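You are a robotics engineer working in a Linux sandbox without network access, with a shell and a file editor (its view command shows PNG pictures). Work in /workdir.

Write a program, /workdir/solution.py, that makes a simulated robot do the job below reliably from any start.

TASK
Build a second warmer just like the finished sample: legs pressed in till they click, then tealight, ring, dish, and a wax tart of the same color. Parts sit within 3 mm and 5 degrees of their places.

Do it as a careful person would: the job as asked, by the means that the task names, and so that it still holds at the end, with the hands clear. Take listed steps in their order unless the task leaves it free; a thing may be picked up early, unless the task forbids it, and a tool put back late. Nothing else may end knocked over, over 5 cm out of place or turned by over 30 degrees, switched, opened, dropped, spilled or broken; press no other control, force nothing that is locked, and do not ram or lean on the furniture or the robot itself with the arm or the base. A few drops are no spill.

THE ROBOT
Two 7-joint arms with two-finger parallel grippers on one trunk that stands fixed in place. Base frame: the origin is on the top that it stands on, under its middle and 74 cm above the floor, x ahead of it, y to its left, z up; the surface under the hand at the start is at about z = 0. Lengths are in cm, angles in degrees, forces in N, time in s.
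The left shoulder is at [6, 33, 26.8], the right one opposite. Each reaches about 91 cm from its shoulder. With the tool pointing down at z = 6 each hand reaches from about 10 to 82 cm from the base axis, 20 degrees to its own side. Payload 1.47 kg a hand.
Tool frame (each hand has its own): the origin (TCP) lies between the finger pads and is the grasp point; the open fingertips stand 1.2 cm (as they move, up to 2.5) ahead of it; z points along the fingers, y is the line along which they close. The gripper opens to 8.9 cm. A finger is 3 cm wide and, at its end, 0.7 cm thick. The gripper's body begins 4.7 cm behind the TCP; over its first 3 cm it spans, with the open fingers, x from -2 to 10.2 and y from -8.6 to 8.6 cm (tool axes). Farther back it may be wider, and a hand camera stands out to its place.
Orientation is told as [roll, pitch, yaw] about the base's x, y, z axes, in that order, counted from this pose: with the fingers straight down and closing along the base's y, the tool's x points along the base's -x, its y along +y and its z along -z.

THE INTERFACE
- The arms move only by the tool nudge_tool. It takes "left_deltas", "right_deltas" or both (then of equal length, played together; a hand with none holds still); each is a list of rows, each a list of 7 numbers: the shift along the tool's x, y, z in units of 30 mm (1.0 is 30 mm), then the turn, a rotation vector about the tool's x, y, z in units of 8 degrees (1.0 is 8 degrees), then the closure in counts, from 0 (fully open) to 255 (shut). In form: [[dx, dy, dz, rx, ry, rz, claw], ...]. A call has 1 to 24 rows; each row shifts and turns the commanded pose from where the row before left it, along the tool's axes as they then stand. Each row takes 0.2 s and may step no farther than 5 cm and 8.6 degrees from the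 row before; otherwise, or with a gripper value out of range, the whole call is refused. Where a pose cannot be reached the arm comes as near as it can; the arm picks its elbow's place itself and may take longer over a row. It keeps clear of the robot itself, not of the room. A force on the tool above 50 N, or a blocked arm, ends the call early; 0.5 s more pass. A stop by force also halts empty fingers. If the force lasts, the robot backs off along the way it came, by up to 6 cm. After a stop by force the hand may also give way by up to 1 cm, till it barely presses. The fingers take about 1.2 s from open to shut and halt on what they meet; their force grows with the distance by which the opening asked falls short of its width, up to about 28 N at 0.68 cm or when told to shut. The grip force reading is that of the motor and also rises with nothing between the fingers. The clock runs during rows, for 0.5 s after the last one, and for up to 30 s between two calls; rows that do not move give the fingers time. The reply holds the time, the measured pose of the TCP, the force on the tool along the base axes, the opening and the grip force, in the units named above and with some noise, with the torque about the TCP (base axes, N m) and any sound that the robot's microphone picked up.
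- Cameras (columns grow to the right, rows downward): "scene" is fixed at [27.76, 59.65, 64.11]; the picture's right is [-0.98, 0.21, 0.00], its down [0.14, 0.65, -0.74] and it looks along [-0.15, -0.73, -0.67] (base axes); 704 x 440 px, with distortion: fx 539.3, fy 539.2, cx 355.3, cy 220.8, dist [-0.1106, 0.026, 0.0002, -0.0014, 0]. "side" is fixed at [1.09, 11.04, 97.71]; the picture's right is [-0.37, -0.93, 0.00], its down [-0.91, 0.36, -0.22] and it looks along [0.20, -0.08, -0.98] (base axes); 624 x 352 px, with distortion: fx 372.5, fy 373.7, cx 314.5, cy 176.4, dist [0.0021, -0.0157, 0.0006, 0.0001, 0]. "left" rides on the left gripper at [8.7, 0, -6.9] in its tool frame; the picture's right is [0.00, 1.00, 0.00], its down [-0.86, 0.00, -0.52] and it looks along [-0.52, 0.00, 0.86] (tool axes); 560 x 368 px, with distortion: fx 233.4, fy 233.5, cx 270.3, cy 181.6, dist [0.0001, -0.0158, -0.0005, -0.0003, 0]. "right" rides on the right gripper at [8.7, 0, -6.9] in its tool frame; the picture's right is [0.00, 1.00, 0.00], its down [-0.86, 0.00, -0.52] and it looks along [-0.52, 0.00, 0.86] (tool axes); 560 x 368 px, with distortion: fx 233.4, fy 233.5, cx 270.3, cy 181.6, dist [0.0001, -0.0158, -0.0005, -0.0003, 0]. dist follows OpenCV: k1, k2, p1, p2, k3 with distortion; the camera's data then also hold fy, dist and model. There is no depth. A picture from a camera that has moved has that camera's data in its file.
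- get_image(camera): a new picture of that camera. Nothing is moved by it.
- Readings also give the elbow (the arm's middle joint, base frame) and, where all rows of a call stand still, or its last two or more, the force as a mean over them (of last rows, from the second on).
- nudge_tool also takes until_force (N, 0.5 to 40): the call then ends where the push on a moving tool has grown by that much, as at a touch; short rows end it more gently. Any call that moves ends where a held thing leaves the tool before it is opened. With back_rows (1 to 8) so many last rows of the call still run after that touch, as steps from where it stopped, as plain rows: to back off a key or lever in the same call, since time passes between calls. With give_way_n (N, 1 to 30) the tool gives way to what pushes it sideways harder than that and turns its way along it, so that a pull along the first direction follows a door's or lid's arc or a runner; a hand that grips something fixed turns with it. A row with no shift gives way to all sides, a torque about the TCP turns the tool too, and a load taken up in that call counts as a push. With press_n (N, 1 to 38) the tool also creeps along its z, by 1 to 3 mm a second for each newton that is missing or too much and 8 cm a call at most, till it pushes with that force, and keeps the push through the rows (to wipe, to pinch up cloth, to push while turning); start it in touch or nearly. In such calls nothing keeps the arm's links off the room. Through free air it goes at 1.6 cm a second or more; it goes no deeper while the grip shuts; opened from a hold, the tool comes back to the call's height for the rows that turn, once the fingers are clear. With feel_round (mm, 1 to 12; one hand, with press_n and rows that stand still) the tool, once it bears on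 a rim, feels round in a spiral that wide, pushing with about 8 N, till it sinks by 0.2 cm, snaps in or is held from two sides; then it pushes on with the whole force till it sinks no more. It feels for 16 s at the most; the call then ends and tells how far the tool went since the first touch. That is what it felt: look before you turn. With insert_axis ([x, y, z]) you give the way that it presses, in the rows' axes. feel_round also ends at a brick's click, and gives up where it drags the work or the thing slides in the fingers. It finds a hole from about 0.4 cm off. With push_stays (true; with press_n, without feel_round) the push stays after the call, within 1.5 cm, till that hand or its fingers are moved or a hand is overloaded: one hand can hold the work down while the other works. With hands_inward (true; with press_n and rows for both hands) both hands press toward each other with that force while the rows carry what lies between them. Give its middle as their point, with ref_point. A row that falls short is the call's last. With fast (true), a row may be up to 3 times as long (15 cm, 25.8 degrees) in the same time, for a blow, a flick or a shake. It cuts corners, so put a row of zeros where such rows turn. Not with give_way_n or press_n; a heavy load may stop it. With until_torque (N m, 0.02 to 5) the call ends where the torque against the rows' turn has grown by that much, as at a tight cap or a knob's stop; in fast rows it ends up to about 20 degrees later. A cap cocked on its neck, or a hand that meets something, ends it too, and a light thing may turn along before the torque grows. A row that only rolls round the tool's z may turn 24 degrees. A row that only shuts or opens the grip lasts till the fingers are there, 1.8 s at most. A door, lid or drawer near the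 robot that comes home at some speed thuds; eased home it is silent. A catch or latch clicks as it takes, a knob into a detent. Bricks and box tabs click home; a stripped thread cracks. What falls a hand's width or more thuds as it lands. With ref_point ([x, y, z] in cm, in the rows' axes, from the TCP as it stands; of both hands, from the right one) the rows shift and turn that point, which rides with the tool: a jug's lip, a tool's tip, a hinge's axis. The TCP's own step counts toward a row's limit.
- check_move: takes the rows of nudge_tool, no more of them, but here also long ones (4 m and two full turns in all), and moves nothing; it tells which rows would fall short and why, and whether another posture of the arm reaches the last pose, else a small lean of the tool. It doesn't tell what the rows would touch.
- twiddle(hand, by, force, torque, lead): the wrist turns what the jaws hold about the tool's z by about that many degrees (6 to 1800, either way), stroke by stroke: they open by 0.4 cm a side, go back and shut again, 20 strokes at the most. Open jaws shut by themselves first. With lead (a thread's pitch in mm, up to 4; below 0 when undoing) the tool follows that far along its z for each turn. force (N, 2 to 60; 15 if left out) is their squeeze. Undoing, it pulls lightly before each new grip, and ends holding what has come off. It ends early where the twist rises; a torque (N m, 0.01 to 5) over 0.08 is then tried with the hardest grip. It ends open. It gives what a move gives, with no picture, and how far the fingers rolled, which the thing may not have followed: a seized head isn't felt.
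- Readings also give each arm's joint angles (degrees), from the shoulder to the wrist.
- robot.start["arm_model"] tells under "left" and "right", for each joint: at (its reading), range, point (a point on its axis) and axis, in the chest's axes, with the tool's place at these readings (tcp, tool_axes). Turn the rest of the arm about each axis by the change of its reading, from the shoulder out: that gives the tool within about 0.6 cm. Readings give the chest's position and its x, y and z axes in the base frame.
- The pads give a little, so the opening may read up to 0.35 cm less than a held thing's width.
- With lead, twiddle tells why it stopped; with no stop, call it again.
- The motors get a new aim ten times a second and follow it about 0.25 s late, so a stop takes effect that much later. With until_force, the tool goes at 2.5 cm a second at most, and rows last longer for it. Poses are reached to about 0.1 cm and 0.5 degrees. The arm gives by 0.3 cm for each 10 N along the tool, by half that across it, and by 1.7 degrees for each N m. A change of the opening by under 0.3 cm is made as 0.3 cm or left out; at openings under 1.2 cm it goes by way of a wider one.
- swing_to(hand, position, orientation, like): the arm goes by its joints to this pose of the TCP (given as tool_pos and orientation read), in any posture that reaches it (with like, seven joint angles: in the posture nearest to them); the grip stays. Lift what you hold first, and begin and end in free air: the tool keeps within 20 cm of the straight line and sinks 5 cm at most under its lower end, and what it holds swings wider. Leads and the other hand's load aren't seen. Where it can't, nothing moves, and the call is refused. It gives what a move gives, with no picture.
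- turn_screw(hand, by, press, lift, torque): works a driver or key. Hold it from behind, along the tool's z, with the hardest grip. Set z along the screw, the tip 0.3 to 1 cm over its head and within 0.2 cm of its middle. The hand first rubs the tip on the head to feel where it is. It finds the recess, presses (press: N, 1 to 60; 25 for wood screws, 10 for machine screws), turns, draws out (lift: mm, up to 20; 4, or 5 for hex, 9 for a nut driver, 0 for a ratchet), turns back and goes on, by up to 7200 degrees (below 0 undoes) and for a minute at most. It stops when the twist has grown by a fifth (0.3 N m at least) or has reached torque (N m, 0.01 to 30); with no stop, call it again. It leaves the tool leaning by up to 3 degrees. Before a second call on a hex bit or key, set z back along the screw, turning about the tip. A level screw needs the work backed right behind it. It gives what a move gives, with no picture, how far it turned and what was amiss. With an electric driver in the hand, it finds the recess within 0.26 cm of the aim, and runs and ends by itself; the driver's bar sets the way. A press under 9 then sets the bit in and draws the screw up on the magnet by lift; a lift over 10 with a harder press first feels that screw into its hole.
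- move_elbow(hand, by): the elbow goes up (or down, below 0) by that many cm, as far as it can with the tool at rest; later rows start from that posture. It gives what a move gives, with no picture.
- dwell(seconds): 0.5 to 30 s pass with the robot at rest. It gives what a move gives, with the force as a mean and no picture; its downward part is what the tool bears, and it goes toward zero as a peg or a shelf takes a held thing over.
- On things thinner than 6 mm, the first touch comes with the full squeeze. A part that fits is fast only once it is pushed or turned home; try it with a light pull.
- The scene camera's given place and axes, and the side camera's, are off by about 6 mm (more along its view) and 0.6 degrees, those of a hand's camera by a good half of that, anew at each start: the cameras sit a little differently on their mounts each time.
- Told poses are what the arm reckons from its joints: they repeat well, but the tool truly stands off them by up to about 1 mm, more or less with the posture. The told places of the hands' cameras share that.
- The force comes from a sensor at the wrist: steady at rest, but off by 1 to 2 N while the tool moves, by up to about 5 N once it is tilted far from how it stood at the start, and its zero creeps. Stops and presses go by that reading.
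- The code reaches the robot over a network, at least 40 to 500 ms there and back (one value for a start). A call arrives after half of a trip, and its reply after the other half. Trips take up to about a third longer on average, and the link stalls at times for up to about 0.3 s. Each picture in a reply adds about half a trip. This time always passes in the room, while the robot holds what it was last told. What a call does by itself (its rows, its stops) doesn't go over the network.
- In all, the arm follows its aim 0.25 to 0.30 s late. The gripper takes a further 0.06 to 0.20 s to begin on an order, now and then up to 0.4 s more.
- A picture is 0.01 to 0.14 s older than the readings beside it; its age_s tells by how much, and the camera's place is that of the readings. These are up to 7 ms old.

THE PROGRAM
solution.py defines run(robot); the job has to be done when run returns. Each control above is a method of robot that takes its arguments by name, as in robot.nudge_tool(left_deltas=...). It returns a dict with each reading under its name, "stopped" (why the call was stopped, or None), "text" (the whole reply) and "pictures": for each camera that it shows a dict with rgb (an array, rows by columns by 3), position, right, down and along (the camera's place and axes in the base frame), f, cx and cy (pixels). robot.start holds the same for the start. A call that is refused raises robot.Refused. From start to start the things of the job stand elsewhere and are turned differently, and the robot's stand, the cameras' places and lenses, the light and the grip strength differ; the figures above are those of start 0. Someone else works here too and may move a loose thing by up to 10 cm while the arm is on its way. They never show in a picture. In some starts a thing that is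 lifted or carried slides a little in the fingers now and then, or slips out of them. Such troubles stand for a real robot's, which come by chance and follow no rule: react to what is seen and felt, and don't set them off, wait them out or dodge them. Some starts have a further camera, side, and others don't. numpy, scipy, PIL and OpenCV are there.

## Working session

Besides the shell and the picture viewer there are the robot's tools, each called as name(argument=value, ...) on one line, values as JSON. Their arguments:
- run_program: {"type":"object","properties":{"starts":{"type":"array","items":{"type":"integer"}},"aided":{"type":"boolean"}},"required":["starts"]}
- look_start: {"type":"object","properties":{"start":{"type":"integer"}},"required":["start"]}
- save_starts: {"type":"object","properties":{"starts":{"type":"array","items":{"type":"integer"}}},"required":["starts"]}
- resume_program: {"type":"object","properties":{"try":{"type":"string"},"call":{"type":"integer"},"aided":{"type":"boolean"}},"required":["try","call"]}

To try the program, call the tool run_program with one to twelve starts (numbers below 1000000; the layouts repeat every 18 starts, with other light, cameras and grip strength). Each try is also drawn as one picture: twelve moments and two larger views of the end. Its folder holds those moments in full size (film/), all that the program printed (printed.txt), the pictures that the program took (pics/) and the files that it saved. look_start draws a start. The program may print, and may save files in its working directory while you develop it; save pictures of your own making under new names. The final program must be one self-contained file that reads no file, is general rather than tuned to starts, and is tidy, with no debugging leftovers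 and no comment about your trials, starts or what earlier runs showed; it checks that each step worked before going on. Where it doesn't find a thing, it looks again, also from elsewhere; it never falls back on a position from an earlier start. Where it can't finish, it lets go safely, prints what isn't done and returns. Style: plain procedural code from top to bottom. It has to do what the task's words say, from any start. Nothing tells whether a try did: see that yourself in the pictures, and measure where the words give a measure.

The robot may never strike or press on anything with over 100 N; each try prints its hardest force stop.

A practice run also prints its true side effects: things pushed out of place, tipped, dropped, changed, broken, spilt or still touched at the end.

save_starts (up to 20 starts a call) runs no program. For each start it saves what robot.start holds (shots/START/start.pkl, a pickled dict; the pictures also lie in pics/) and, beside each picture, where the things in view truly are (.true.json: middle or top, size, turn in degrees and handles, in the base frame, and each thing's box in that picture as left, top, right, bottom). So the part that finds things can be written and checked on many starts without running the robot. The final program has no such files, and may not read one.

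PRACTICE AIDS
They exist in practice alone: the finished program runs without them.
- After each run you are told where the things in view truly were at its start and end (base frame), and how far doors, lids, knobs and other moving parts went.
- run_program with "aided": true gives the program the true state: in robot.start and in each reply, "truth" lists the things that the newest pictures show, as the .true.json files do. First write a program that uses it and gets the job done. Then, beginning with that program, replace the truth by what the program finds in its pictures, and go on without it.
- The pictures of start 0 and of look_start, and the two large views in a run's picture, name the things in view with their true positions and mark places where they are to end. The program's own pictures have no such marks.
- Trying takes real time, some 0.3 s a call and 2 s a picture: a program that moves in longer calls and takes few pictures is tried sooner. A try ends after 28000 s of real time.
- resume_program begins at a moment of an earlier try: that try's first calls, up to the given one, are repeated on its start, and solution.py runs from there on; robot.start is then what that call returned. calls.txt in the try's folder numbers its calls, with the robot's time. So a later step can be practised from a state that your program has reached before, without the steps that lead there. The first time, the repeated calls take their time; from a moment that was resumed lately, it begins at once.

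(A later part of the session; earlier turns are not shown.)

```bash
cd /workdir; sed -n 1,420p dev/p4_job.py
```

```text
# ---------------------------------------------------------------- finding the things

def survey():
    """Look over the whole table with both hands, each time from other places, and note where things seem to be."""
    shift = (0, 1, -1)[now.surveys % 3]
    now.surveys += 1
    pictures = []
    for hand in HANDS:
        for x, y, yaw in SURVEY_VIEWS:
            position = np.array([x + 3 * shift, (y - 4 * shift) * SIDE[hand], 38.0])
            if go_to(hand, (position, tool_axes((yaw + 12 * shift) * SIDE[hand], 25))):
                pictures.append(look(hand))
    if not pictures:
        raise Setback("the hands could not look over the table")
    now.overview = pictures
    samples = [position for _, position in spot("sample", now.overview) if not now.filled or gap(position, now.base[0]) > 9]
    if not samples:
        raise Setback("the sample was not found")
    now.sample = samples[0]
    now.wax = wax_color(now.overview, now.sample + 15 * UP) if now.wax is None else now.wax
    if now.wax is None:
        raise Setback("the color of the sample's tart could not be told")
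    found = {name: [(score, position) for score, position in spot(name, now.overview) if is_loose(position, name)]
             for name in LOOKS}
    if not found["base"] and not now.base:
        raise Setback("the base was not found")
    now.standing = [position for score, position in found["leg"] if score > 0.3]
    found["leg"] += [(0.3 * score, position) for score, position in found.pop("fallen leg")]
    now.sightings = {name: likeliest(name, spots) for name, spots in found.items()}
    now.base = now.base or (now.sightings["base"][0], np.eye(3))
    now.bulk = map_bulky_things(now.overview, [now.sample, now.base[0], *now.sightings["base"][:1], *ROBOT_FEET])
    note("survey", now.sample, now.wax, "standing", len(now.standing), *[f"{k} {found[k][0][0]:.2f} {found[k][0][1][:2].round()}" for k in found if found[k] and k != "sample"])  # dev


def likeliest(name, spots):
    """The few best of these places; those that were searched in vain count less, those near a drop more."""
    def worth(spot):
        score, position = spot
        score *= 0.4 ** sum(kind == name and gap(position, other) < 5 for kind, other in now.searched)
        return score * (1 + 2 * any(kind == name and gap(position, other) < 25 for kind, other in now.drops))

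    return [position for _, position in sorted(spots, key=worth, reverse=True)[:4]]


def is_loose(position, name):
    """Whether a thing seen here is on its own, rather than a part of the sample, the robot or the work."""
    in_work = name != "base" and now.filled and gap(position, now.base[0]) < 5
    return min(gap(position, other) for other in (now.sample, *ROBOT_FEET)) > 6.5 and not in_work


def moved_edges(edges, offset):
    return [edge._replace(at=tuple(np.add(edge.at, offset))) for edge in edges]


def work_edges(with_dish=True):
    """The edges of the warmer as far as it is built, from the bottom up."""
    gone = [HOLES[hole] for hole in now.filled]
    edges = [edge for edge in EDGES["base"] if edge.at not in gone]
    if "tealight" in now.placed:
        edges = edges[:2] + moved_edges(EDGES["tealight"], PARTS["tealight"].seat * UP)
    for hole in gone:
        edges += moved_edges(EDGES["leg"], hole + PARTS["leg"].seat * UP)
    if "ring" in now.placed:
        edges += [Edge(((4.5, 9.6), (4.5, 10.4)), "blue", 1, FAR, solid=True), Edge(((4.5, 10.4),), "light", 0, NEAR)]
        edges += [Edge(((0.33, 10.4),), "light", -1, at=hole, weight=2.0) for hole in HOLES]
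        edges += [Edge(((2.5, 10.4),), "light", 0)] * ("dish" not in now.placed)
    if "dish" in now.placed and with_dish:
        edges += moved_edges(EDGES["dish"], PARTS["dish"].seat * UP)
    return edges


def measure_work(picture):
    """Measure the warmer near where it stood before, and tell whether it was there."""
    quality, pose = fit(work_edges(), [picture], [(now.base[0] * [1, 1, 0], now.base[1])], (0.5, 0.5, 0.1, 0, 0, 3))
    note("work", quality, pose[0], bearing(pose[1][:, 0]) % 120, truth="base")  # dev
    now.lost = quality < 0.42
    now.base = now.base if now.lost else pose
    return not now.lost


def find_work():
    """Find the base, with all that is on it, wherever it stands now."""
    hands = [hand for hand in HANDS if not now.load or hand != now.load.hand]
    for attempt in range(4):
        for position in [now.base[0]] + now.sightings["base"][:2] * (attempt > 1):
            picture = look_at(position + 3 * UP, 26 + 4 * attempt, hands, (effort, at_wind(90), effort, at_wind(270))[attempt])
            if measure_work(picture):
                return
            guesses = [guess for _, guess in spot("base", [picture], position, 14) if is_loose(guess, "base")][:2]
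            for guess in guesses:
                quality, pose = fit_any_turn(work_edges(), [picture], [(guess, np.eye(3))], (1, 1, 0.3, 0, 0, 10))
                note("find work", quality, pose[0], bearing(pose[1][:, 0]) % 120, truth="base")  # dev
                if quality > 0.55:
                    now.base, now.lost = pose, False
                    return
        if attempt:
            survey()
    raise Setback("the base was not found")


def calibrate(hand):
    """Learn how the camera truly sits on the hand, from the base seen at four turns of the wrist."""
    pictures = [look_at(now.base[0] + 2.4 * UP, distance, [hand], at_wind(wind))
                for wind, distance in ((50, 17), (135, 24), (225, 17), (310, 24))]
    flat = now.base[0] * [1, 1, 0], now.base[1]
    quality, pose = refine(EDGES["base"], pictures, flat, (1, 1, 0, 0, 0, 10), 22, calibrate=True)
    note("calibrate", hand, quality, now.mount[hand], pose[0], truth="base")  # dev
    if quality < 0.75:
        now.mount[hand], now.lost = np.zeros(6), True
        raise Setback("the views of the base do not agree")
    now.base = pose
    now.calibrated.add(hand)


def get_ready():
    if not now.base:
        survey()
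    if now.lost:
        find_work()
    for hand in HANDS[::-1]:
        if hand not in now.calibrated:
            calibrate(hand)


def is_upright(pose):
    return pose[1][2, 2] > 0.8


def middle_of(kind, pose):
    return place(pose, PARTS[kind].height / 2 * UP)


def leeway(kind, pose):
    """How freely a loose part's pose may be fitted: most parts stand flat on the table."""
    if kind == "ring" or pose[0][2] > 1.5 or not is_upright(pose):
        return 0.5, 0.5, 0.2, 2, 2, 3
    return 0.5, 0.5, 0, 0, 0, 0


def recognize(kind, picture, near):
    """The pose of a loose part in the picture, within reach of a position, or None."""
    spots = [(score - gap(position, near) / 40, position) for score, position in spot(kind, [picture], near, 13)
             if is_loose(position, kind)]
    for _, position in sorted(spots, key=lambda entry: -entry[0])[:3]:
        if kind == "ring":
            guesses = [(position + height * UP, np.eye(3)) for height in (0, 1)]
            guesses += [(position + 0.6 * UP, spin(0.15 * heading(way))) for way in range(0, 360, 45)]
            quality, pose = fit_any_turn(EDGES[kind], [picture], guesses, (1, 1, 0.6, 5, 5, 10))
        else:
            guess = position + (1.3 if kind == "leg" else 0) * UP, np.eye(3)
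            quality, pose = fit(EDGES[kind], [picture], [guess], (1, 1, 0, 0, 0, 0))
        note("recognize", kind, quality, pose[0], truth=kind)  # dev
        if quality > (0.65 if kind == "leg" else 0.5):
            return pose
    return None


def leg_in_base(picture):
    """The pose of a leg that has dropped into a free hole of the base, or None."""
    for hole in set(range(3)) - set(now.filled):
        seat = seat_pose("leg", hole)
        quality, pose = fit(EDGES["leg"], [picture], [seat], (0.2, 0.2, 0.2, 3, 3, 0), 5)
        note("leg in base", hole, quality, pose[0] - seat[0])  # dev
        if quality > 0.6 and gap(pose[0], seat[0]) < 0.6:
            return pose[0], seat[1]
    return None


def without_standing_legs(picture):
    """A copy of the picture in which the legs that stand in the block, the base and the sample are blanked out."""
    picture = SimpleNamespace(**{**vars(picture), "clear": picture.clear.copy()})
    for position in [leg * [1, 1, 0] for leg in now.standing] + [place(now.base, HOLES[hole]) for hole in now.filled]:
        cover(picture, cylinder(0.9, 2, 11) + position)
    cover(picture, cylinder(4.5, 5, 14) + now.sample)
    return picture


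def recognize_fallen_leg(picture, near):
    """The pose of a leg that lies near this position, or None, and pictures from both its sides."""
    bar = brass_bar(without_standing_legs(picture), near, 16)
    if bar is None:
        return None, [picture]
    middle, side = bar.mean(0), unit(np.cross(bar[1] - bar[0], UP))
    pictures = [without_standing_legs(look_at(middle, 20, HANDS, from_side(middle, way))) for way in (side, -side)]
    bars = [brass_bar(picture, middle, 10) for picture in pictures]
    axes = [(bar.mean(0), unit(bar[1] - bar[0])) for bar in bars if bar is not None]
    if len(axes) == 2:
        axes.append(cross_bars(pictures, bars))
    guesses = [lying(middle - 4.3 * way, way) for middle, direction in axes for way in (direction, -direction)]
    fits = [refine(EDGES["leg"], pictures, guess, (1, 1, 1, 10, 10, 10), 8) for guess in guesses]
    quality, pose = max(fits, key=lambda result: result[0], default=(0, None))
    note("fallen", *[round(q, 2) for q, _ in fits], pose and pose[1][:, 2], pose and place(pose, 4.6 * UP), truth=pose and "lying")  # dev
    return lying(pose[0], pose[1][:, 2]) if quality > 0.55 and not is_upright(pose) else None, pictures


def recognize_leg(picture, near, surveyed):
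    """The same for any leg, but one that has been dropped comes before those in the block."""
    pose = leg_in_base(picture) if gap(near, now.base[0]) < 15 else None
    if pose:
        return pose, [picture]
    if len(now.filled) + len(now.standing) < 3:
        pose, pictures = recognize_fallen_leg(picture, near)
        if pose:
            return pose, pictures
    pose = recognize("leg", picture, near)
    block_moved = pose and not surveyed and all(gap(leg, pose[0]) > 1.8 for leg in now.standing)
    return None if block_moved else pose, [picture]


def find_part(kind):
    """Look at a loose part from near; where it is gone, look again from farther, then everywhere.
    Gives its pose and the pictures of it."""
    for attempt in range(3):
        if attempt:
            find_work()
            survey()
        for position, distance in product(now.sightings[kind][:1 + attempt], (22, 34)):
            picture = look_at(position + PARTS[kind].height / 2 * UP, distance)
            if kind == "leg":
                pose, pictures = recognize_leg(picture, position, attempt > 0)
            else:
                pose, pictures = recognize(kind, picture, position), [picture]
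            if pose:
                middle = middle_of(kind, pose) * [1, 1, 0]
                others = [other for other in now.sightings[kind] if gap(other, middle) > 2.5]
                if not is_upright(pose) or gap(middle, now.base[0]) < 5:
                    others = [other for other in others if other is not position]
                now.sightings[kind] = [middle] + others
                return pose, pictures
            now.searched.append((kind, position))
    raise Setback(f"the {kind} was not found")


# ---------------------------------------------------------------- choosing grips

def held_pose(kind, lean, side=1, twist=0):
    """Where an upright part is to sit in the tool frame.  Its x axis points to the camera's side;
    the ring is held by its wall, on either side and at a twist from midway between two holes."""
    part, axes = PARTS[kind], tool_axes(180, lean)
    tips = max(part.height - part.depth, 0.12 + 1.6 * abs(np.sin(np.radians(lean)))) * UP
    if kind == "ring":
        tips[1] = 3.25 * side
    elif kind == "leg":
        tips[0] = 1.5 * np.sin(np.radians(lean))
    else:
        tips[0] = 0.6 * np.sign(lean) if lean else 0.4 * (kind != "tart")
    held = inverse((tips - tip_length(part.width) * axes[:, 2], axes))
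    return chain(held, (0 * UP, turn("z", 30 * side + twist))) if kind == "ring" else held


def fallen_hold(along, lean, yaw=0):
    """The same for a leg that lies on the table: it is taken this far from its foot, with the hand
    leaning toward its pin (above 0) or its foot, and with the camera toward its foot (yaw 0) or its pin."""
    axes = turn("y", lean) @ tool_axes(yaw)
    tips = (along - 1.5 * np.cos(np.radians(lean)) * np.clip(lean / 25, -1, 1)) * heading(0)
    tool = off_the_table((tips - tip_length(PARTS["leg"].width) * axes[:, 2], axes), PARTS["leg"].width)
    return chain(inverse(tool), lying(0.68 * UP, heading(0)))


def grips(kind, pose):
    """The ways to take a part that is at this pose, as (cost, held pose, whether it is firm, tool poses)."""
    if not is_upright(pose):
        firm = product((2.8, 4.0, 5.2, 6.2, 7.2), (-50, -35, -18, 0, 18, 35, 45, 55))
        for (along, lean), yaw in product([*firm, *END_GRIPS], (0, 180)):
            held, cost = fallen_hold(along, lean, yaw), abs(along - 5.5) / 3 + min(abs(lean), abs(lean - 55)) / 25
            yield cost, held, (along, lean) not in END_GRIPS, [off_the_table(chain(pose, inverse(held)), 2.3)]
        return
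    if kind == "ring":
        holds = [(abs(twist) / 40, held_pose(kind, 0, side, twist)) for side in (1, -1) for twist in (0, -30, 30)]
    else:
        holds = [(abs(lean) / 8, held_pose(kind, lean)) for lean in (0, 15, -15, 30, -30, 42)]
    for cost, held in holds:
        angles = range(0, 360, 120 if kind == "ring" else 15)
        tools = [chain((pose[0], pose[1] @ turn("z", angle)), inverse(held)) for angle in angles]
        yield cost, held, True, tools
        for tool in tools if kind == "ring" and lean_of((0, tools[0][1])) > 4 else ():
            tips = place(tool, tip_length(PARTS[kind].width) * UP)
            level = tips + (tip_length(PARTS[kind].width) - 0.15) * UP, tool_axes(tool_yaw(tool[1]))
            if tips[2] > 1.0:
                yield cost + 6, chain(inverse(level), pose), True, [level]


def lean_of(held):
    return float(np.degrees(np.arccos(np.clip(-held[1][2, 2], -1, 1))))


def seats(kind, held):
    """The ways to put a part that is held like this in its place, as (cost, hole, turn on the base)."""
    if lean_of(held) > {"leg": 60, "dish": 20}.get(kind, 8) or (kind == "leg" and inverse(held)[0][2] < 5.5):
        return []
    if kind == "leg":
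        return [(0, hole, angle) for hole in range(3) if hole not in now.filled for angle in range(0, 360, 15)]
    if kind == "tart":
        return [(0, None, angle) for angle in range(0, 360, 15)]
    return [(0, None, angle) for angle in (0, 120, 240)] + [(2, None, angle) for angle in (60, 180, 300)] * (kind == "dish")


def seat_pose(kind, hole=None, angle=0):
    offset = PARTS[kind].seat * UP + (0 if hole is None else HOLES[hole])
    return chain(now.base, (offset, turn("z", angle)))


def seat_choices(hand, kind, held):
    """The seats that this hand might reach, as (cost, hand, hole, turn, tool pose)."""
    part, choices = PARTS[kind], []
    balls = obstacles(None if kind == "leg" else now.base[0])
    for cost, hole, angle in seats(kind, held):
        tool = chain(seat_pose(kind, hole, angle), inverse(held))
        cost += hazard(hand, tool, part.width + 1.5, balls) + strain(hand, raised(tool, part.hover))
        choices.append((cost + 6 * now.misses.count(hand) + abs(wrist_wind(hand, tool) - 180) / 200, hand, hole, angle, tool))
    return choices


def seat_cost(hand, kind, held):
    return min((choice[0] for choice in seat_choices(hand, kind, held)), default=np.inf)


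def can_seat(hand, kind, held):
    """Ask the robot whether this hand could bring a part that is held like this to its seat."""
    make_room(hand)
    return any(checked_route(hand, raised(tool, PARTS[kind].hover), [raised(tool, -0.8)])
               for *_, tool in shortlist(seat_choices(hand, kind, held), 12))


def spare_places(hand, kind, held):
    """Bare places where this hand could set the part down for a better grip, like seat_choices.
    The last resort is the place that it came from."""
    part, balls = PARTS[kind], obstacles()
    choices = [(40, hand, None, None, chain(now.load.source, inverse(held)))]
    rest, better = (0 * UP, np.eye(3)), held_pose(kind, 0)
    if kind == "leg":
        rest, better = lying(np.array([-4.6, 0, 0.68]), heading(0)), fallen_hold(6.2, 55)
    takers = {other: min(seat_cost(other, kind, better), 20) for other in HANDS}
    room = np.vstack([circle(radius, 0.5)[::3] for radius in np.arange(1, max(part.radius, -rest[0][0]) + 4)])
    for x, y in product(range(22, 52, 4), range(-44, 45, 4)):
        position = np.array([x, y, 0.0])
        distance, crowding = gap(position, now.base[0]), 30 * clutter(now.overview, room + position).mean()
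        if distance < 13 or crowding > 6:
            continue
        crowding += 2 * sum(gap(position, spare) < 6 for spare in now.spares)
        poses = [chain((position, turn("z", angle)), rest) for angle in range(0, 360, 45)]
        onward = [min(takers[other] + approach_hazard(other, chain(pose, inverse(better)), part.gape, balls) for other in HANDS)
                  for pose in poses]
        for pose, again in zip(poses, onward if kind == "leg" else [min(onward)] * len(poses)):
            tool = off_the_table(chain(pose, inverse(held)), part.gape)
            cost = crowding + distance / 30 + min(again, 25) + hazard(hand, tool, part.gape, balls)
            choices.append((cost + abs(wrist_wind(hand, tool) - 180) / 200, hand, None, None, tool))
    return choices


def approach_hazard(hand, tool, width, balls):
    return hazard(hand, tool, width, balls) + hazard(hand, backed(tool, 7.5), width, balls) / 2


def crowding_at(tool, kind, gape, pictures):
    """The cost of what lies on the table where the open fingertips would be."""
    tips = place(tool, [(x, side * (gape / 2 + y), tip_length(gape) - z) for x in np.linspace(-1.9, 1.9, 7)
                        for y, z in ((0, 0), (0.5, 0), (1.1, 0), (1.5, 1.8)) for side in (-1, 1)])
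    low = tips[tips[:, 2] < (1.15 if kind == "ring" else 2.7)] * [1, 1, 0] + 0.9 * UP
    if not len(low):
        return 0.0
    return (24 * clutter(pictures + now.overview, low) + 3 * clutter(pictures, low)).sum() / len(tips)


def choose_grip(kind, pose, pictures):
    """Bring a hand near the part, for the best grip that is in reach: one that also leads to the seat,
    else one to set the part down from, else one to drag it clear with."""
    gape, balls, choices = PARTS[kind].gape, obstacles(without=pose[0]), []
    if not is_upright(pose):
        gape, balls = 2.3, tight_obstacles()
    for (cost, held, firm, tools), hand in product(grips(kind, pose), HANDS):
        onward = seat_cost(hand, kind, held) if firm else 11
        if firm and (kind != "leg" or not is_upright(pose)):
            onward = min(onward, 7 - cost / 2)
        for tool in tools if onward < np.inf else ():
            risk = approach_hazard(hand, tool, gape, balls)
            if risk < np.inf:
                risk += crowding_at(tool, kind, gape, pictures) * (1 if is_upright(pose) else 2)
                choices.append((cost + onward + risk + effort(hand, tool), hand, held, tool, firm))
    seatable = {}
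    for _, hand, held, tool, firm in shortlist(choices, 40):
        if kind == "leg" and is_upright(pose):
            if (hand, id(held)) not in seatable:
                seatable[hand, id(held)] = can_seat(hand, kind, held)
            if not seatable[hand, id(held)]:
                continue
        if go_to(hand, backed(tool, max(7.5, PARTS[kind].hover * (pose[0][2] > 1.5))), [tool, raised(tool, 4)]):
            note("grip", kind, hand, "cost", _, "yaw", tool_yaw(tool[1]), "lean", lean_of((0, tool[1])), "crowd", crowding_at(tool, kind, gape, pictures), "at", inverse(held)[0], firm)  # dev
            set_opening(hand, gape)
            return hand, held, tool, firm
    out_of_reach(f"no hand can reach the {kind}")


# ---------------------------------------------------------------- handling the parts

def lower(hand, goal, force, slow):
    """Go to the goal, the last part slowly, but stop at a touch.  Gives the way that is left."""
    way = now.aim[hand][0] - goal[0]
    length = np.linalg.norm(way)
    if length < slow + 0.1 or move(hand, [(goal[0] + way * slow / length, goal[1])], 0.6, until_force=force + 1):
        move(hand, [goal], 0.1, until_force=force)
    return float(np.linalg.norm(measured(hand)[0] - goal[0]))


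def give_up(hand, tool, text):
    """Note a pose as one that did not work, so that the next try goes another way."""
    now.failures.append((hand, tool))
    raise Setback(text)


def close_on(kind, hand, held, tool):
    """Have a last look at the part, and shut the fingers on it.  Gives its pose."""
    pose = chain(tool, held)
    quality, seen = fit(EDGES[kind], [look(hand)], [pose], leeway(kind, pose))
    note("pregrasp", kind, quality, seen[0], truth=kind)  # dev
    if quality < 0.45:
        give_up(hand, tool, f"the {kind} is no longer where it was")
    if not is_upright(pose):
```

```bash
cd /workdir; sed -n 421,805p dev/p4_job.py
```

```text
        pose = lying(seen[0], seen[1][:, 2])
    else:
        pose = seen if kind == "ring" else (seen[0], pose[1])
    tool = off_the_table(chain(pose, inverse(held)), opening(hand))
    move(hand, [backed(tool, 4.5 if kind == "leg" else 2.5)], 2.0, until_force=6)
    short = np.inf if now.reading["stopped"] else lower(hand, tool, 4, 0.6)
    if short > (0.13 if kind == "ring" and now.reading["stopped"] else 0.3):
        give_up(hand, tool, f"the fingers did not get round the {kind}")
    set_opening(hand, 0)
    return pose


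def lift(kind, hand, pose):
    """Check that the fingers hold the part, which is at this pose, and lift it clear."""
    if abs(opening(hand) - PARTS[kind].width) > 0.35:
        give_up(hand, measured(hand), f"the fingers did not close on the {kind}")
    now.load = SimpleNamespace(kind=kind, hand=hand, pose=chain(inverse(measured(hand)), pose), source=pose, awkward=False)
    now.on_warmer = False
    now.standing = [leg for leg in now.standing if kind != "leg" or gap(leg, pose[0]) > 2]
    now.sightings[kind] = [other for other in now.sightings[kind] if gap(other, middle_of(kind, pose)) > 2.5]
    move(hand, [raised(now.aim[hand], 3.0)], 1.5)
    check_load()


def drag_clear(hand, pose, pictures):
    """Slide a lying leg, held by its end, toward where there is most room round it."""
    tool, balls = now.aim[hand], tight_obstacles()

    def cost(way):
        swept = place(pose, np.outer(np.arange(0.5, 9, 0.7), UP))[:, None] + np.outer(np.arange(1, 7, 0.7), way)
        risk = min(hazard(hand, (tool[0] + 4.5 * way, tool[1]), 3.0, balls), 20) + 60 * max(0, 0.4 - room_around(swept, balls))
        return 20 * clutter(pictures, swept[:, 2:] * [1, 1, 0] + 0.7 * UP).mean() + risk

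    way = min((heading(bearing(pose[1][:, 2]) + angle) for angle in range(0, 360, 30)), key=cost)
    move(hand, [(tool[0] + 4.5 * way + 0.1 * UP, tool[1])], 0.5, until_force=6)
    note("drag", way, opening(hand), measured(hand)[0] - tool[0])  # dev
    now.sightings["leg"].insert(0, (middle_of("leg", pose) + measured(hand)[0] - tool[0]) * [1, 1, 0])
    let_go(hand, 1.5)


def pick_up(kind):
    """Find a loose part and take it; a leg that lies too near to something is dragged clear first."""
    for _ in range(3):
        if now.lost:
            find_work()
        pose, pictures = find_part(kind)
        hand, held, tool, firm = choose_grip(kind, pose, pictures)
        now.lost = not is_upright(pose) and gap(middle_of(kind, pose), now.base[0]) < 12
        pose = close_on(kind, hand, held, tool)
        if firm:
            lift(kind, hand, pose)
            return
        drag_clear(hand, pose, pictures)
    raise Setback(f"the {kind} could not be got clear")


def check_load():
    """Where the load is gone from the fingers, note where to look for it."""
    load = now.load
    if load and opening(load.hand) < PARTS[load.kind].width - 0.6:
        now.load, below = None, measured(load.hand)[0] * [1, 1, 0]
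        now.sightings[load.kind].insert(0, below)
        now.drops.append((load.kind, below))
        now.on_warmer = load.kind != "leg" and gap(below, now.base[0]) < 8
        if load.kind == "leg" and is_upright(load.source) and gap(below, load.source[0]) < 1:
            now.standing.append(load.source[0])
        raise Setback(f"the {load.kind} slipped out of the fingers")


def carry_to(choices):
    """Carry the load to just over the best of these places that is in reach."""
    hover = PARTS[now.load.kind].hover
    for _, hand, hole, angle, tool in shortlist(choices):
        if go_to(hand, raised(tool, hover), [raised(tool, -0.8)]):
            return hole, angle, tool
    return None


def line_up(hole, angle):
    """Bring the load exactly over its seat, and give the tool's pose for the seated part."""
    hand, kind = now.load.hand, now.load.kind
    for _ in range(3):
        picture = look(hand)
        tool = chain(seat_pose(kind, hole, angle), inverse(now.load.pose))
        if not measure_work(picture):
            give_up(hand, tool, "the warmer is no longer where it was")
        tool = chain(seat_pose(kind, hole, angle), inverse(now.load.pose))
        off = gap(tool[0], picture.tool[0]) + 5 * np.linalg.norm(spin_between(tool[1], picture.tool[1]))
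        move(hand, [raised(tool, PARTS[kind].hover)])
        check_load()
        if off < 0.6:
            return tool
    give_up(hand, tool, f"the {kind} could not be lined up")


def let_go(hand, wider):
    """Open the fingers a little, and draw the hand up and away."""
    now.load = None
    set_opening(hand, min(opening(hand) + wider, FULL_OPENING))
    move(hand, [backed(now.aim[hand], 1.5)], 0.5)
    move(hand, [raised(backed(now.aim[hand], 3.5), 4.0)])


def feel_in(tool):
    """Lower the load until it rests in its seat; where it meets a rim first, try a little to each side."""
    hand, kind = now.load.hand, now.load.kind
    for radius, way in [(0, 0)] + list(product((0.13, 0.26), (0, 180, 90, 270))):
        goal = tool[0] + radius * heading(tool_yaw(tool[1]) + way), tool[1]
        move(hand, [raised(goal, 1.6)], 0.6, until_force=4)
        left = lower(hand, raised(goal, -0.6), 3, 2.2) - 0.6
        note("feel", kind, radius, way, "left", left, bool(now.reading["stopped"]), "off", (measured(hand)[0] - goal[0])[:2])  # dev
        check_load()
        if not now.reading["stopped"] or left > 2:
            break
        if left < (0.5 if kind == "tealight" else 0.42) or now.clicked:
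            return
        move(hand, [raised(now.aim[hand], 0.8)], 0.4)
    move(hand, [raised(now.aim[hand], PARTS[kind].hover)], 2.0)
    now.load.awkward = kind == "tealight"
    give_up(hand, tool, f"the {kind} did not go into its seat")


def press(hand, deepest):
    """Press straight down until there is a click, then ease off.  The arm bends aside under the
    load, so each step steers it back."""
    start, at_rest = measured(hand), np.array(now.reading[hand + "_ft_force"])
    shift, twist = np.zeros(3), np.zeros(3)
    for _ in range(25):
        (position, axes), force = measured(hand), now.reading[hand + "_ft_force"] - at_rest
        if now.clicked or force[2] > 42 or start[0][2] - position[2] > deepest:
            break
        step = np.r_[(start[0] - position + 0.015 * force)[:2], -0.17]
        swing = 0.7 * spin_between(axes, start[1])
        nudge(hand, step, swing)
        shift, twist = shift + step, twist + swing
    note("press", _, position - start[0], "F", force, now.clicked)  # dev
    nudge(hand, (measured(hand)[0] - start[0]) * UP - shift, -twist)


def press_on_shoulder(hole):
    """Take a leg that stands in its hole by its pin, and press it home with the fingertips."""
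    held = (LEG_SHOULDER + 0.45 + tip_length(0.6)) * UP, tool_axes(180)
    choices = []
    for hand, angle in product(HANDS, range(0, 360, 15)):
        tool = chain(seat_pose("leg", hole, angle), inverse(held))
        choices.append((hazard(hand, tool, 3.2, obstacles(without=tool[0])) + effort(hand, tool), hand, angle, tool))
    for _, hand, angle, tool in shortlist(choices):
        if go_to(hand, raised(tool, 4.0), [raised(tool, -1.5)]):
            set_opening(hand, 3.2)
            measure_work(look(hand))
            lower(hand, chain(seat_pose("leg", hole, angle), inverse(held)), 3, 1.0)
            set_opening(hand, 0)
            has_pin = opening(hand) > 0.25
            note("pin", opening(hand))  # dev
            if has_pin:
                press(hand, 1.0)
            let_go(hand, 2.6)
            if not has_pin:
                now.filled.remove(hole)
                now.sightings["leg"].insert(0, now.base[0])
                raise Setback("the leg did not stay in its hole")
            return


def press_leg_in(hole, tool):
    hand = now.load.hand
    feel_in(tool)
    press(hand, 0.45)
    now.filled.append(hole)
    let_go(hand, 2.0)


def set_on_seat(tool):
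    """Lower the load onto its seat and let go.  Where the fingers meet the warmer first, as they do
    in the dish, the load is let go from there."""
    hand, kind = now.load.hand, now.load.kind
    short = max(0, FINGER_STOP.get(kind, 0) - lowest_tip(tool, opening(hand)))
    move(hand, [raised(tool, max(12.0 - PARTS[kind].seat, 3.5))], 2.0)
    check_load()
    feel_in(raised(tool, short))
    move(hand, [raised(now.aim[hand], 0.35 if short and kind == "tart" else 0.05)], 0.2)
    now.on_warmer = True
    let_go(hand, 0.35 if kind == "tart" else 0.7)


def set_down():
    """Put the load on a bare place of the table."""
    hand, kind = now.load.hand, now.load.kind
    choice = carry_to(spare_places(hand, kind, now.load.pose))
    if not choice:
        out_of_reach(f"there is no place to set the {kind} down")
    pose = chain(choice[2], now.load.pose)
    look(hand)
    tool = off_the_table(chain(pose, inverse(now.load.pose)), opening(hand))
    left = lower(hand, raised(tool, -0.2), 3, 1.5)
    note("set down", kind, "left", left, pose[0])  # dev
    check_load()
    if left > 0.7:
        give_up(hand, tool, f"something lies where the {kind} was to be set down")
    now.sightings[kind].insert(0, middle_of(kind, pose) * [1, 1, 0])
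    now.spares.append(now.sightings[kind][0])
    if kind == "leg" and is_upright(pose):
        now.standing.append(pose[0])
    let_go(hand, 1.2)


def inspect(kind, view_cost):
    """Look at a part on the warmer: gives how well it was seen, its pose, and whether it sits right."""
    picture = look_at(seat_pose(kind)[0] + PARTS[kind].height * UP, 22, HANDS, view_cost)
    now.placed.append(kind)
    measure_work(picture)
    now.placed.pop()
    seat = seat_pose(kind)
    quality, pose = fit(EDGES[kind], [picture], [seat], (0.3, 0.3, 0.1, 5, 5, 3 * (kind == "ring")))
    tilt = np.degrees(np.arccos(min(pose[1][2, 2], 1)))
    note("seated", kind, quality, pose[0] - seat[0], tilt, pose[0], truth=kind)  # dev
    in_place = gap(pose[0], seat[0]) < 0.3 and pose[0][2] < seat[0][2] + 0.35 and tilt < 5
    return quality, pose, quality > 0.45 and (in_place or kind == "tart")


def install_leg(count):
    """Go on until this many legs have clicked home."""
    if len(now.filled) < count:
        hole, _, tool = fetch("leg")
        press_leg_in(hole, tool)
    if not now.clicked:
        press_on_shoulder(now.filled[-1])
    if not now.clicked:
        raise Setback("the leg did not click")


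def fetch(kind):
    """Bring a part over its seat, by way of the table where one grip will not do."""
    for _ in range(4):
        if not now.load:
            pick_up(kind)
        elif now.lost:
            find_work()
        now.clicked = False
        hand = now.load.hand
        if not now.load.awkward and seat_cost(hand, kind, now.load.pose) < np.inf:
            choice = carry_to(seat_choices(hand, kind, now.load.pose))
            if choice:
                return choice[0], choice[1], line_up(*choice[:2])
            now.misses.append(hand)
        set_down()
    raise Setback(f"the {kind} could not be brought to the warmer")


def take_back(kind, pose):
    """Take a part that does not sit right off the warmer, with the fingers between the legs."""
    held = held_pose(kind, 0)
    choices = [choice for hand in HANDS for choice in seat_choices(hand, kind, held)]
    for _, hand, _, angle, _ in shortlist([(cost + effort(hand, tool), hand, *rest, tool) for cost, hand, *rest, tool in choices]):
        axes = pose[1] @ turn("z", angle) if kind == "ring" else seat_pose(kind, None, angle)[1]
        tool = chain((pose[0], axes), inverse(held))
        if go_to(hand, raised(tool, PARTS[kind].hover), [tool]):
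            set_opening(hand, PARTS[kind].gape)
            lift(kind, hand, close_on(kind, hand, held, tool))
            return


def install(kind):
    """Put a part on its seat, unless it has dropped there, and look whether it sits right."""
    if not now.on_warmer:
        set_on_seat(fetch(kind)[2])
    for view_cost in (effort, at_wind(90), at_wind(270)):
        quality, pose, sits = inspect(kind, view_cost)
        if sits:
            now.placed.append(kind)
            now.on_warmer = False
            return
        if now.lost:
            find_work()
    if quality > 0.45:
        take_back(kind, pose)
    else:
        now.on_warmer = False
        now.sightings[kind].append(now.base[0])
    raise Setback(f"the {kind} did not sit right")


def slide_tart(position, way):
    """Slide the tart along the floor of the dish, with the shut fingertips resting on its top."""
    top, balls = position + (PARTS["tart"].height + tip_length(0)) * UP, obstacles(without=position)
    tools = [(hand, (top, tool_axes(yaw))) for hand, yaw in product(HANDS, range(0, 360, 15))]
    for _, hand, tool in shortlist([(hazard(hand, tool, 0, balls) + effort(hand, tool), hand, tool) for hand, tool in tools]):
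        if go_to(hand, raised(tool, 3.0), [raised(tool, -0.8)]):
            set_opening(hand, 0)
            lower(hand, raised(tool, -0.5), 2, 1.2)
            touched = now.reading["stopped"]
            if touched:
                play(hand, [[0, 0, 0, 0, 0, 0, now.claw[hand]]] * 3, press_n=2.5)
                now.aim[hand] = measured(hand)
                move(hand, [(now.aim[hand][0] + way, now.aim[hand][1])], 0.06, press_n=2.5)
                now.aim[hand] = measured(hand)
            move(hand, [raised(now.aim[hand], 4.0)], 1.0)
            set_opening(hand, 5.0)
            return
    out_of_reach("no hand can reach the tart")


def center_tart():
    """See to it that the tart stands in the middle, both of the dish and of the whole warmer."""
    for view_cost in (effort, effort, at_wind(90), effort):
        picture = look_at(seat_pose("tart")[0] + PARTS["tart"].height * UP, 18, HANDS, view_cost)
        if not measure_work(picture):
            find_work()
            continue
        now.base = fit(work_edges(with_dish=False), [picture], [now.base], (0.3, 0.3, 0.1, 0, 0, 2))[1]
        (_, dish), (quality, tart) = (fit(EDGES[kind], [picture], [seat_pose(kind)], (0.5, 0.5, 0, 0, 0, 0), 15)
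                                      for kind in ("dish", "tart"))
        way = ((now.base[0] + dish[0]) / 2 - tart[0]) * [1, 1, 0]
        note("center", quality, "dish", (dish[0] - now.base[0])[:2], "tart", (tart[0] - now.base[0])[:2], np.linalg.norm(way))  # dev
        if quality > 0.4 and np.linalg.norm(way) < 0.14:
            return
        if quality > 0.4:
            slide_tart(tart[0], way)
    raise Setback("the tart is not in the middle of the dish")


def recover():
    """Come to a state from which the next try can begin."""
    for hand in set(HANDS) - now.parked:
        now.aim[hand] = measured(hand)
        if not now.load or now.load.hand != hand:
            set_opening(hand, max(opening(hand) + 0.8, 3.2))
        if now.aim[hand][0][2] < 20:
            move(hand, [raised(now.aim[hand], 5.0)], 1.5)
        if now.reading[hand + "_joint angles"][5] < 0:
            unwind(hand)
        elif now.reading[hand + "_elbow"][2] < 32:
            raise_elbow(hand)


def persist(step, *arguments):
    """Do a step, trying again after each setback, and tell whether it was done."""
    now.misses = []
    for attempt in range(8):
        try:
            if attempt:
                recover()
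            check_load()
            step(*arguments)
            return True
        except (Setback, now.robot.Refused) as setback:
            print(f"Setback: {setback}.")
    return False


def put_away():
    """Be rid of the load: on a bare place, or else straight down from where the hand is."""
    hand = now.load.hand
    try:
        set_down()
    except Setback:
        if now.load:
            position, axes = measured(hand)
            now.aim[hand] = position, axes
            lower(hand, off_the_table((position * [1, 1, 0], axes), opening(hand)), 3, 3.0)
            let_go(hand, 1.2)


def tidy_up():
    recover()
    if now.load:
        put_away()
    for hand in HANDS:
        park(hand)


def run(robot):
    vars(now).update(robot=robot, reading=robot.start, claw=dict.fromkeys(HANDS, 0), parked=set(), calibrated=set(),
                     mount=dict.fromkeys(HANDS, np.zeros(6)), base=None, lost=True, wax=None, surveys=0, failures=[],
                     searched=[], drops=[], spares=[], parking=list(PARKING),
                     filled=[], placed=[], load=None, on_warmer=False, clicked=False)
    now.aim = {hand: measured(hand) for hand in HANDS}
    for hand in HANDS:
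        move(hand, [raised(now.aim[hand], max(0, 36 - now.aim[hand][0][2]))])
    steps = [("finding the parts", get_ready)] + [(f"leg {count}", install_leg, count) for count in (1, 2, 3)]
    steps += [(kind, install, kind) for kind in ("tealight", "ring", "dish", "tart")] + [("centering the tart", center_tart)]
    while steps and persist(*steps[0][1:]):
        steps.pop(0)
    persist(tidy_up)
    print("Not done: " + ", ".join(step[0] for step in steps) + "." if steps else "The warmer is built.")
```

```bash
cd /workdir; cat dev/p9_dev.py dev/build.py dev/ed.py dev/lab.py dev/lg2.sh dev/flags.sh dev/final_err.py; ls dev; ls runs | tail -30
```

```text
import pickle, time, traceback
_shots=[]; _truth=[None]
_NAME={'base':'warmer base','ring':'warmer ring','dish':'warmer dish','tealight':'tall tealight','tart':'pink wax tart','leg':'brass leg','lying':'brass leg'}
def note(*a,truth=None):
    def f(x):
        if isinstance(x,(float,np.floating)): return f'{x:.2f}'
        if isinstance(x,np.ndarray): return '['+' '.join(f'{v:.2f}' for v in x.ravel())+']'
        return str(x)
    extra=''
    if truth and _truth[0]:
        ref=[x for x in a if isinstance(x,np.ndarray) and x.shape==(3,)][-1]
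        ts=[t for t in _truth[0] if t['name']==_NAME[truth]]
        if ts:
            t=min(ts,key=lambda t:gap(t['centre'],ref)); foot=np.array(t['centre'])-[0,0,t['size'][2]/2*(truth!='lying')]
            extra=f" | err {f(ref-foot)} tilt {t['tilt']} yaw {(t['yaw']+90)%120:.0f}"
    with open('log.txt','a') as o: print(f"{now.reading['t']:.0f} #{len(_shots)-1}",*map(f,a),extra,file=o)
def take_picture(hand):
    r=now.robot.get_image(camera=hand); d=dict(r['pictures'][hand]); d['rgb']=np.array(d['rgb'])
    d.update(hand=hand,tool=measured(hand),opening=opening(hand),truth=r.get('truth'),mount=now.mount[hand].copy(),t=now.reading['t'],base=now.base,filled=list(now.filled),placed=list(now.placed),load=now.load and (now.load.kind,now.load.pose),wax=getattr(now,'wax',None))
    _shots.append(d); _truth[0]=r.get('truth')
    return develop(hand,d,d['tool'],d['opening'])
_run=run; _print=print
def print(*a,**k):
    if 'file' not in k: note('PRINT',*a)
    _print(*a,**k)
def run(robot):
    try: _run(robot)
    finally:
        with open('data.pkl','wb') as o: pickle.dump(_shots,o)
        note('cpu',time.process_time())
_play=play; _calls=[0]
def play(hand,rows,**o):
    r=_play(hand,rows,**o)
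    with open('moves.txt','a') as f: _print(f"{r['t']:.1f}",hand,len(rows),o,r[hand+'_tool_pos'],r[hand+'_orientation'],'F',r[hand+'_ft_force'],'w',r[hand+'_gripper_width'],'q56',*[round(v) for v in r[hand+'_joint angles'][4:6]],'el',round(r[hand+'_elbow'][2]),r.get('heard') or '',r['stopped'] or '',file=f)
    return r
def vnote(*a):
    with open('moves.txt','a') as f: _print(f"{now.reading['t']:.1f}",*[np.round(x,1) if isinstance(x,(float,np.ndarray)) else x for x in a],file=f)

_play2=play; _rng=[None]
def play(hand,rows,**o):
    load=now.load
    if _DROP and load and load.hand==hand and not o and any(rows[0][:6]):
        if _rng[0] is None: _rng[0]=np.random.default_rng(int(abs(now.sample[0]*1000+now.base[0][1]*1e5)))
        if not hasattr(load,'drop_at'):
            p,n,lo,hi=_DROP.get(load.kind,(0,0,1,2))
            load.drop_at=int(_rng[0].integers(lo,hi)) if _rng[0].random()<p and sum(k==load.kind for k,_ in now.drops)<n else 10**9
        if load.drop_at<len(rows) or (load.drop_at<1000 and getattr(load,'lined',0)):
            k=min(load.drop_at,len(rows)-1,20); claw=int(np.interp(opening(hand)+0.9,[0,0.8,1.89,5.41,7.21,8.87],[255,230,200,100,50,0]))
            _play2(hand,rows[:k]+[r[:6]+[claw] for r in rows[k:k+3]]); r=_play2(hand,[[0]*6+[claw]]*2+[[0]*6+[255]]*8)
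            note('FORCED DROP',load.kind,measured(hand)[0]); r['stopped']='forced drop'; _after(load.kind,hand); return r
        load.drop_at-=len(rows)
    return _play2(hand,rows,**o)
_line_up=line_up
def line_up(*a):
    now.load.lined=1
    return _line_up(*a)

def _after(kind,hand):
    if not _truth[0]: return
    now.robot.dwell(seconds=2.5); seen={}
    for cam in ('scene',hand):
        for t in now.robot.get_image(camera=cam).get('truth') or []:
            if t['name'].endswith(kind if kind!='tart' else 'wax tart') and (kind!='leg' or t['tilt']>3): seen[str(t['centre'])]=t
    note('DROP ended',*[f"{t['name'][:6]} {np.round(np.array(t['centre'])-now.base[0]*[1,1,0],1)} tilt {t['tilt']};" for t in seen.values()])
import sys,re
parts=['p0_head','p1_motion','p2_see','p3_plan','p4_job']
s=''.join(open(f'/workdir/dev/{n}.py').read() for n in parts)
if 'final' in sys.argv: s=''.join(l for l in s.splitlines(True) if not l.rstrip().endswith('# dev'))
else:
    s+=open('/workdir/dev/p9_dev.py').read()+'\n_DROP={}\n'+'\n'.join(sys.argv[1:])+'\n'
compile(s,'solution.py','exec'); open('/workdir/solution.py','w').write(s); print(len(s.splitlines()),'lines')
P0,P1,P2,P3,P4,P9=[f'/workdir/dev/{n}.py' for n in ('p0_head','p1_motion','p2_see','p3_plan','p4_job','p9_dev')]
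def sub(p,a,b,n=1):
    s=open(p).read(); assert a in s,(p,a); open(p,'w').write(s.replace(a,b) if n==0 else s.replace(a,b,n))
def redef(p,name,new):
    "replace one top-level function"
    import re
    s=open(p).read(); m=re.search(r'^def '+name+r'\(.*?(?=^\S|\Z)',s,re.S|re.M) 
    a=s.index('def '+name+'('); rest=s[a:]; m=re.search(r'\n\n\n(?=\S)',rest); b=a+m.start()+1 if m else len(s)
    open(p,'w').write(s[:a]+(new.strip('\n')+'\n' if new.strip() else '')+(s[b:] if new.strip() else s[b+2:]))
import sys,os; sys.path.insert(0,'/workdir/dev')
from ds import *
exec(compile(''.join(open(f'/workdir/dev/{n}.py').read() for n in ('p0_head','p1_motion','p2_see','p3_plan','p4_job') if os.path.exists(f'/workdir/dev/{n}.py')),'sol','exec'))
np.set_printoptions(precision=2,suppress=True,linewidth=170)
NAME={'base':'warmer base','ring':'warmer ring','dish':'warmer dish','tealight':'tall tealight','tart':'pink wax tart','sample':'sample warmer'}
def reset():
    now.mount={}; now.failures=[]; now.load=None; now.searched=[]; now.misses=[]; now.parking=list(PARKING); now.drops=[]; now.spares=[]
    for h in HANDS: now.mount[h]=np.zeros(6)
    now.wax=np.array([-0.03,0.38])
def dv(d):
    p=develop(d['hand'],d,d['tool'],d['opening']); p.rgb=d['rgb']; p.raw=d; return p
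def tpose(t):
    return np.array([*t['centre'][:2],t['centre'][2]-t['size'][2]/2]),turn('z',t['yaw']+90)
def overlay(p,edges,pose,n=400,pad=1.3):
    runs=visible_marks(p,edges,pose)
    if not runs: return np.zeros((n,n,3),np.uint8)
    px=np.vstack([r.pixels for r in runs]); c=(px.min(0)+px.max(0))/2; r=(px.max(0)-px.min(0)).max()/2*pad+3; k=n/2/r
    M=np.array([[1/k,0,c[0]-r],[0,1/k,c[1]-r]]); im=cv2.warpAffine(p.rgb[...,::-1].copy(),M,(n,n),flags=cv2.INTER_CUBIC|cv2.WARP_INVERSE_MAP)
    for run in runs:
        trace(run,np.zeros(2),2)
        for q,f,t in zip(run.pixels,run.found,run.trust):
            cv2.circle(im,tuple(np.round((q-c+r)*k*4).astype(int)),5,(0,255,0),-1,cv2.LINE_AA,2)
            if t>0.3: cv2.circle(im,tuple(np.round((f-c+r)*k*4).astype(int)),4,(0,0,255),-1,cv2.LINE_AA,2)
    return im
reset()
import pickle
def shots(run): return pickle.load(open(f'/workdir/runs/{run}/data.pkl','rb'))
def state(d):
    now.mount[d['hand']]=d['mount']; now.base=d['base']; now.filled=d['filled']; now.placed=d['placed']
    if d['wax'] is not None: now.wax=d['wax']
    return dv(d)
def grey(a): return cv2.cvtColor(np.uint8(np.clip(a,0,1)*255),cv2.COLOR_GRAY2BGR)
def note(*a,truth=None): pass
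def world(run,i,first=0):
    "state of the program at picture i, with the survey that begins at picture `first`"
    D=shots(run); now.overview=[state(d) for d in D[first:first+8]]
    now.sample=spot('sample',now.overview)[0][1]; now.base=D[i]['base']; now.filled=D[first]['filled']
    now.standing=[p for s,p in spot('leg',now.overview) if s>0.3 and is_loose(p,'leg')]
    now.bulk=map_bulky_things(now.overview,[now.sample,now.base[0]])
    for d in D[:i+1]: now.mount[d['hand']]=d['mount']
    p=state(D[i]); now.parked=set(HANDS)-{p.hand}; now.aim={p.hand:p.tool}; now.calibrated=set(HANDS); return p
#!/bin/bash
# lg2.sh run [max lines] : the story of a run from its first drop on
grep -E "DROP|fallen|grip |PRINT|set down|feel|press|drag|pin |survey|in base.* 0\.[5-9][0-9] \[| work 0\.[0-5]|seated|center" /workdir/runs/$1/log.txt | sed 's/  | err/ err/; s/PRINT Setback://; s/ tilt 0 yaw.*//; s/\(survey\).*\(standing [0-9]\).*/\1 \2/; s/\([^0-9]\)0\.\([0-9][0-9]\)/\1.\2/g; s/ off \[.*//' | cut -c1-${W:-150} | awk "/${3:-DROP|slipped}/{p=1} p" | head -${2:-30}
#!/bin/bash
# flags.sh RUNPREFIX : oddities per run
for d in /workdir/runs/$1*; do
python3 - $d <<'PY'
import sys,re
d=sys.argv[1]; q6=[];el=[];q5=[]; bl=0; sh=0
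for l in open(d+'/moves.txt'):
    m=re.search(r'q56 (\S+) (\S+) el (\S+)',l)
    if m: q5.append(abs(int(m[1]))); q6.append(int(m[2])); el.append(int(m[3]))
    bl+='blocked' in l or 'above 50' in l
    sh+='fall short' in l
L=open(d+'/log.txt').read()
feel=len(re.findall(r'feel \w+ 0\.\d',L)); F=[float(x) for x in re.findall(r'press \d+ .*? F \[\S+ \S+ (\S+)\]',L)]
print(d.split('/')[-1],'q6min',min(q6),'q5max',max(q5),'elmin',min(el),'blocked',bl,'short',sh,'extra feels',feel,'surveys',L.count(' survey '),'setdowns',L.count('set down'),'press',F,'center',re.findall(r'center.* (\S+) $',L,re.M))
PY
done
import pickle,sys,glob,numpy as np
for f in sorted(sum([glob.glob(f'/workdir/runs/{a}*/data.pkl') for a in sys.argv[1:]],[])):
    D=pickle.load(open(f,'rb'))
    T=D[-1]['truth']
    if not T: continue
    b=[t for t in T if t['name']=='warmer base']
    if not b: continue
    b=b[0]; out=[]
    for t in T:
        d=np.array(t['centre'])-b['centre']
        if np.hypot(*d[:2])<5 and t is not b:
            if 'leg' in t['name']: continue
            out.append(f"{t['name'].split()[-1]} {d[0]:.2f},{d[1]:.2f} r{np.hypot(*d[:2]):.2f} z{t['centre'][2]:.2f} t{t['tilt']}")
    print(f.split('/')[-2],' | '.join(out))
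base0.py
build.py
cam.py
collect_solution.py
ds.py
e_cal.py
e_fit.py
e_rad.py
e_spot.py
e_tart.py
e_tart2.py
e_work.py
ed.py
end.py
final_err.py
flags.sh
lab.py
lg.sh
lg2.sh
mont.py
p0_head.py
p1_motion.py
p2_see.py
p3_plan.py
p4_job.py
p9_dev.py
t_collect.py
t_probe.py
t_reach.py
t_survey.py
v.png
v_bulk.py
x_drop.py
x_flip.py
x_shove.py
032_start19
032_start27
032_start28
032_start30
032_start31
032_start32
033_start0
034_start0
035_start117
035_start120
035_start123
035_start124
036_start126
036_start127
036_start128
036_start129
036_start130
036_start131
036_start132
036_start133
037_start134
037_start135
037_start136
037_start137
037_start138
037_start139
037_start140
037_start141
037_start142
037_start143
```

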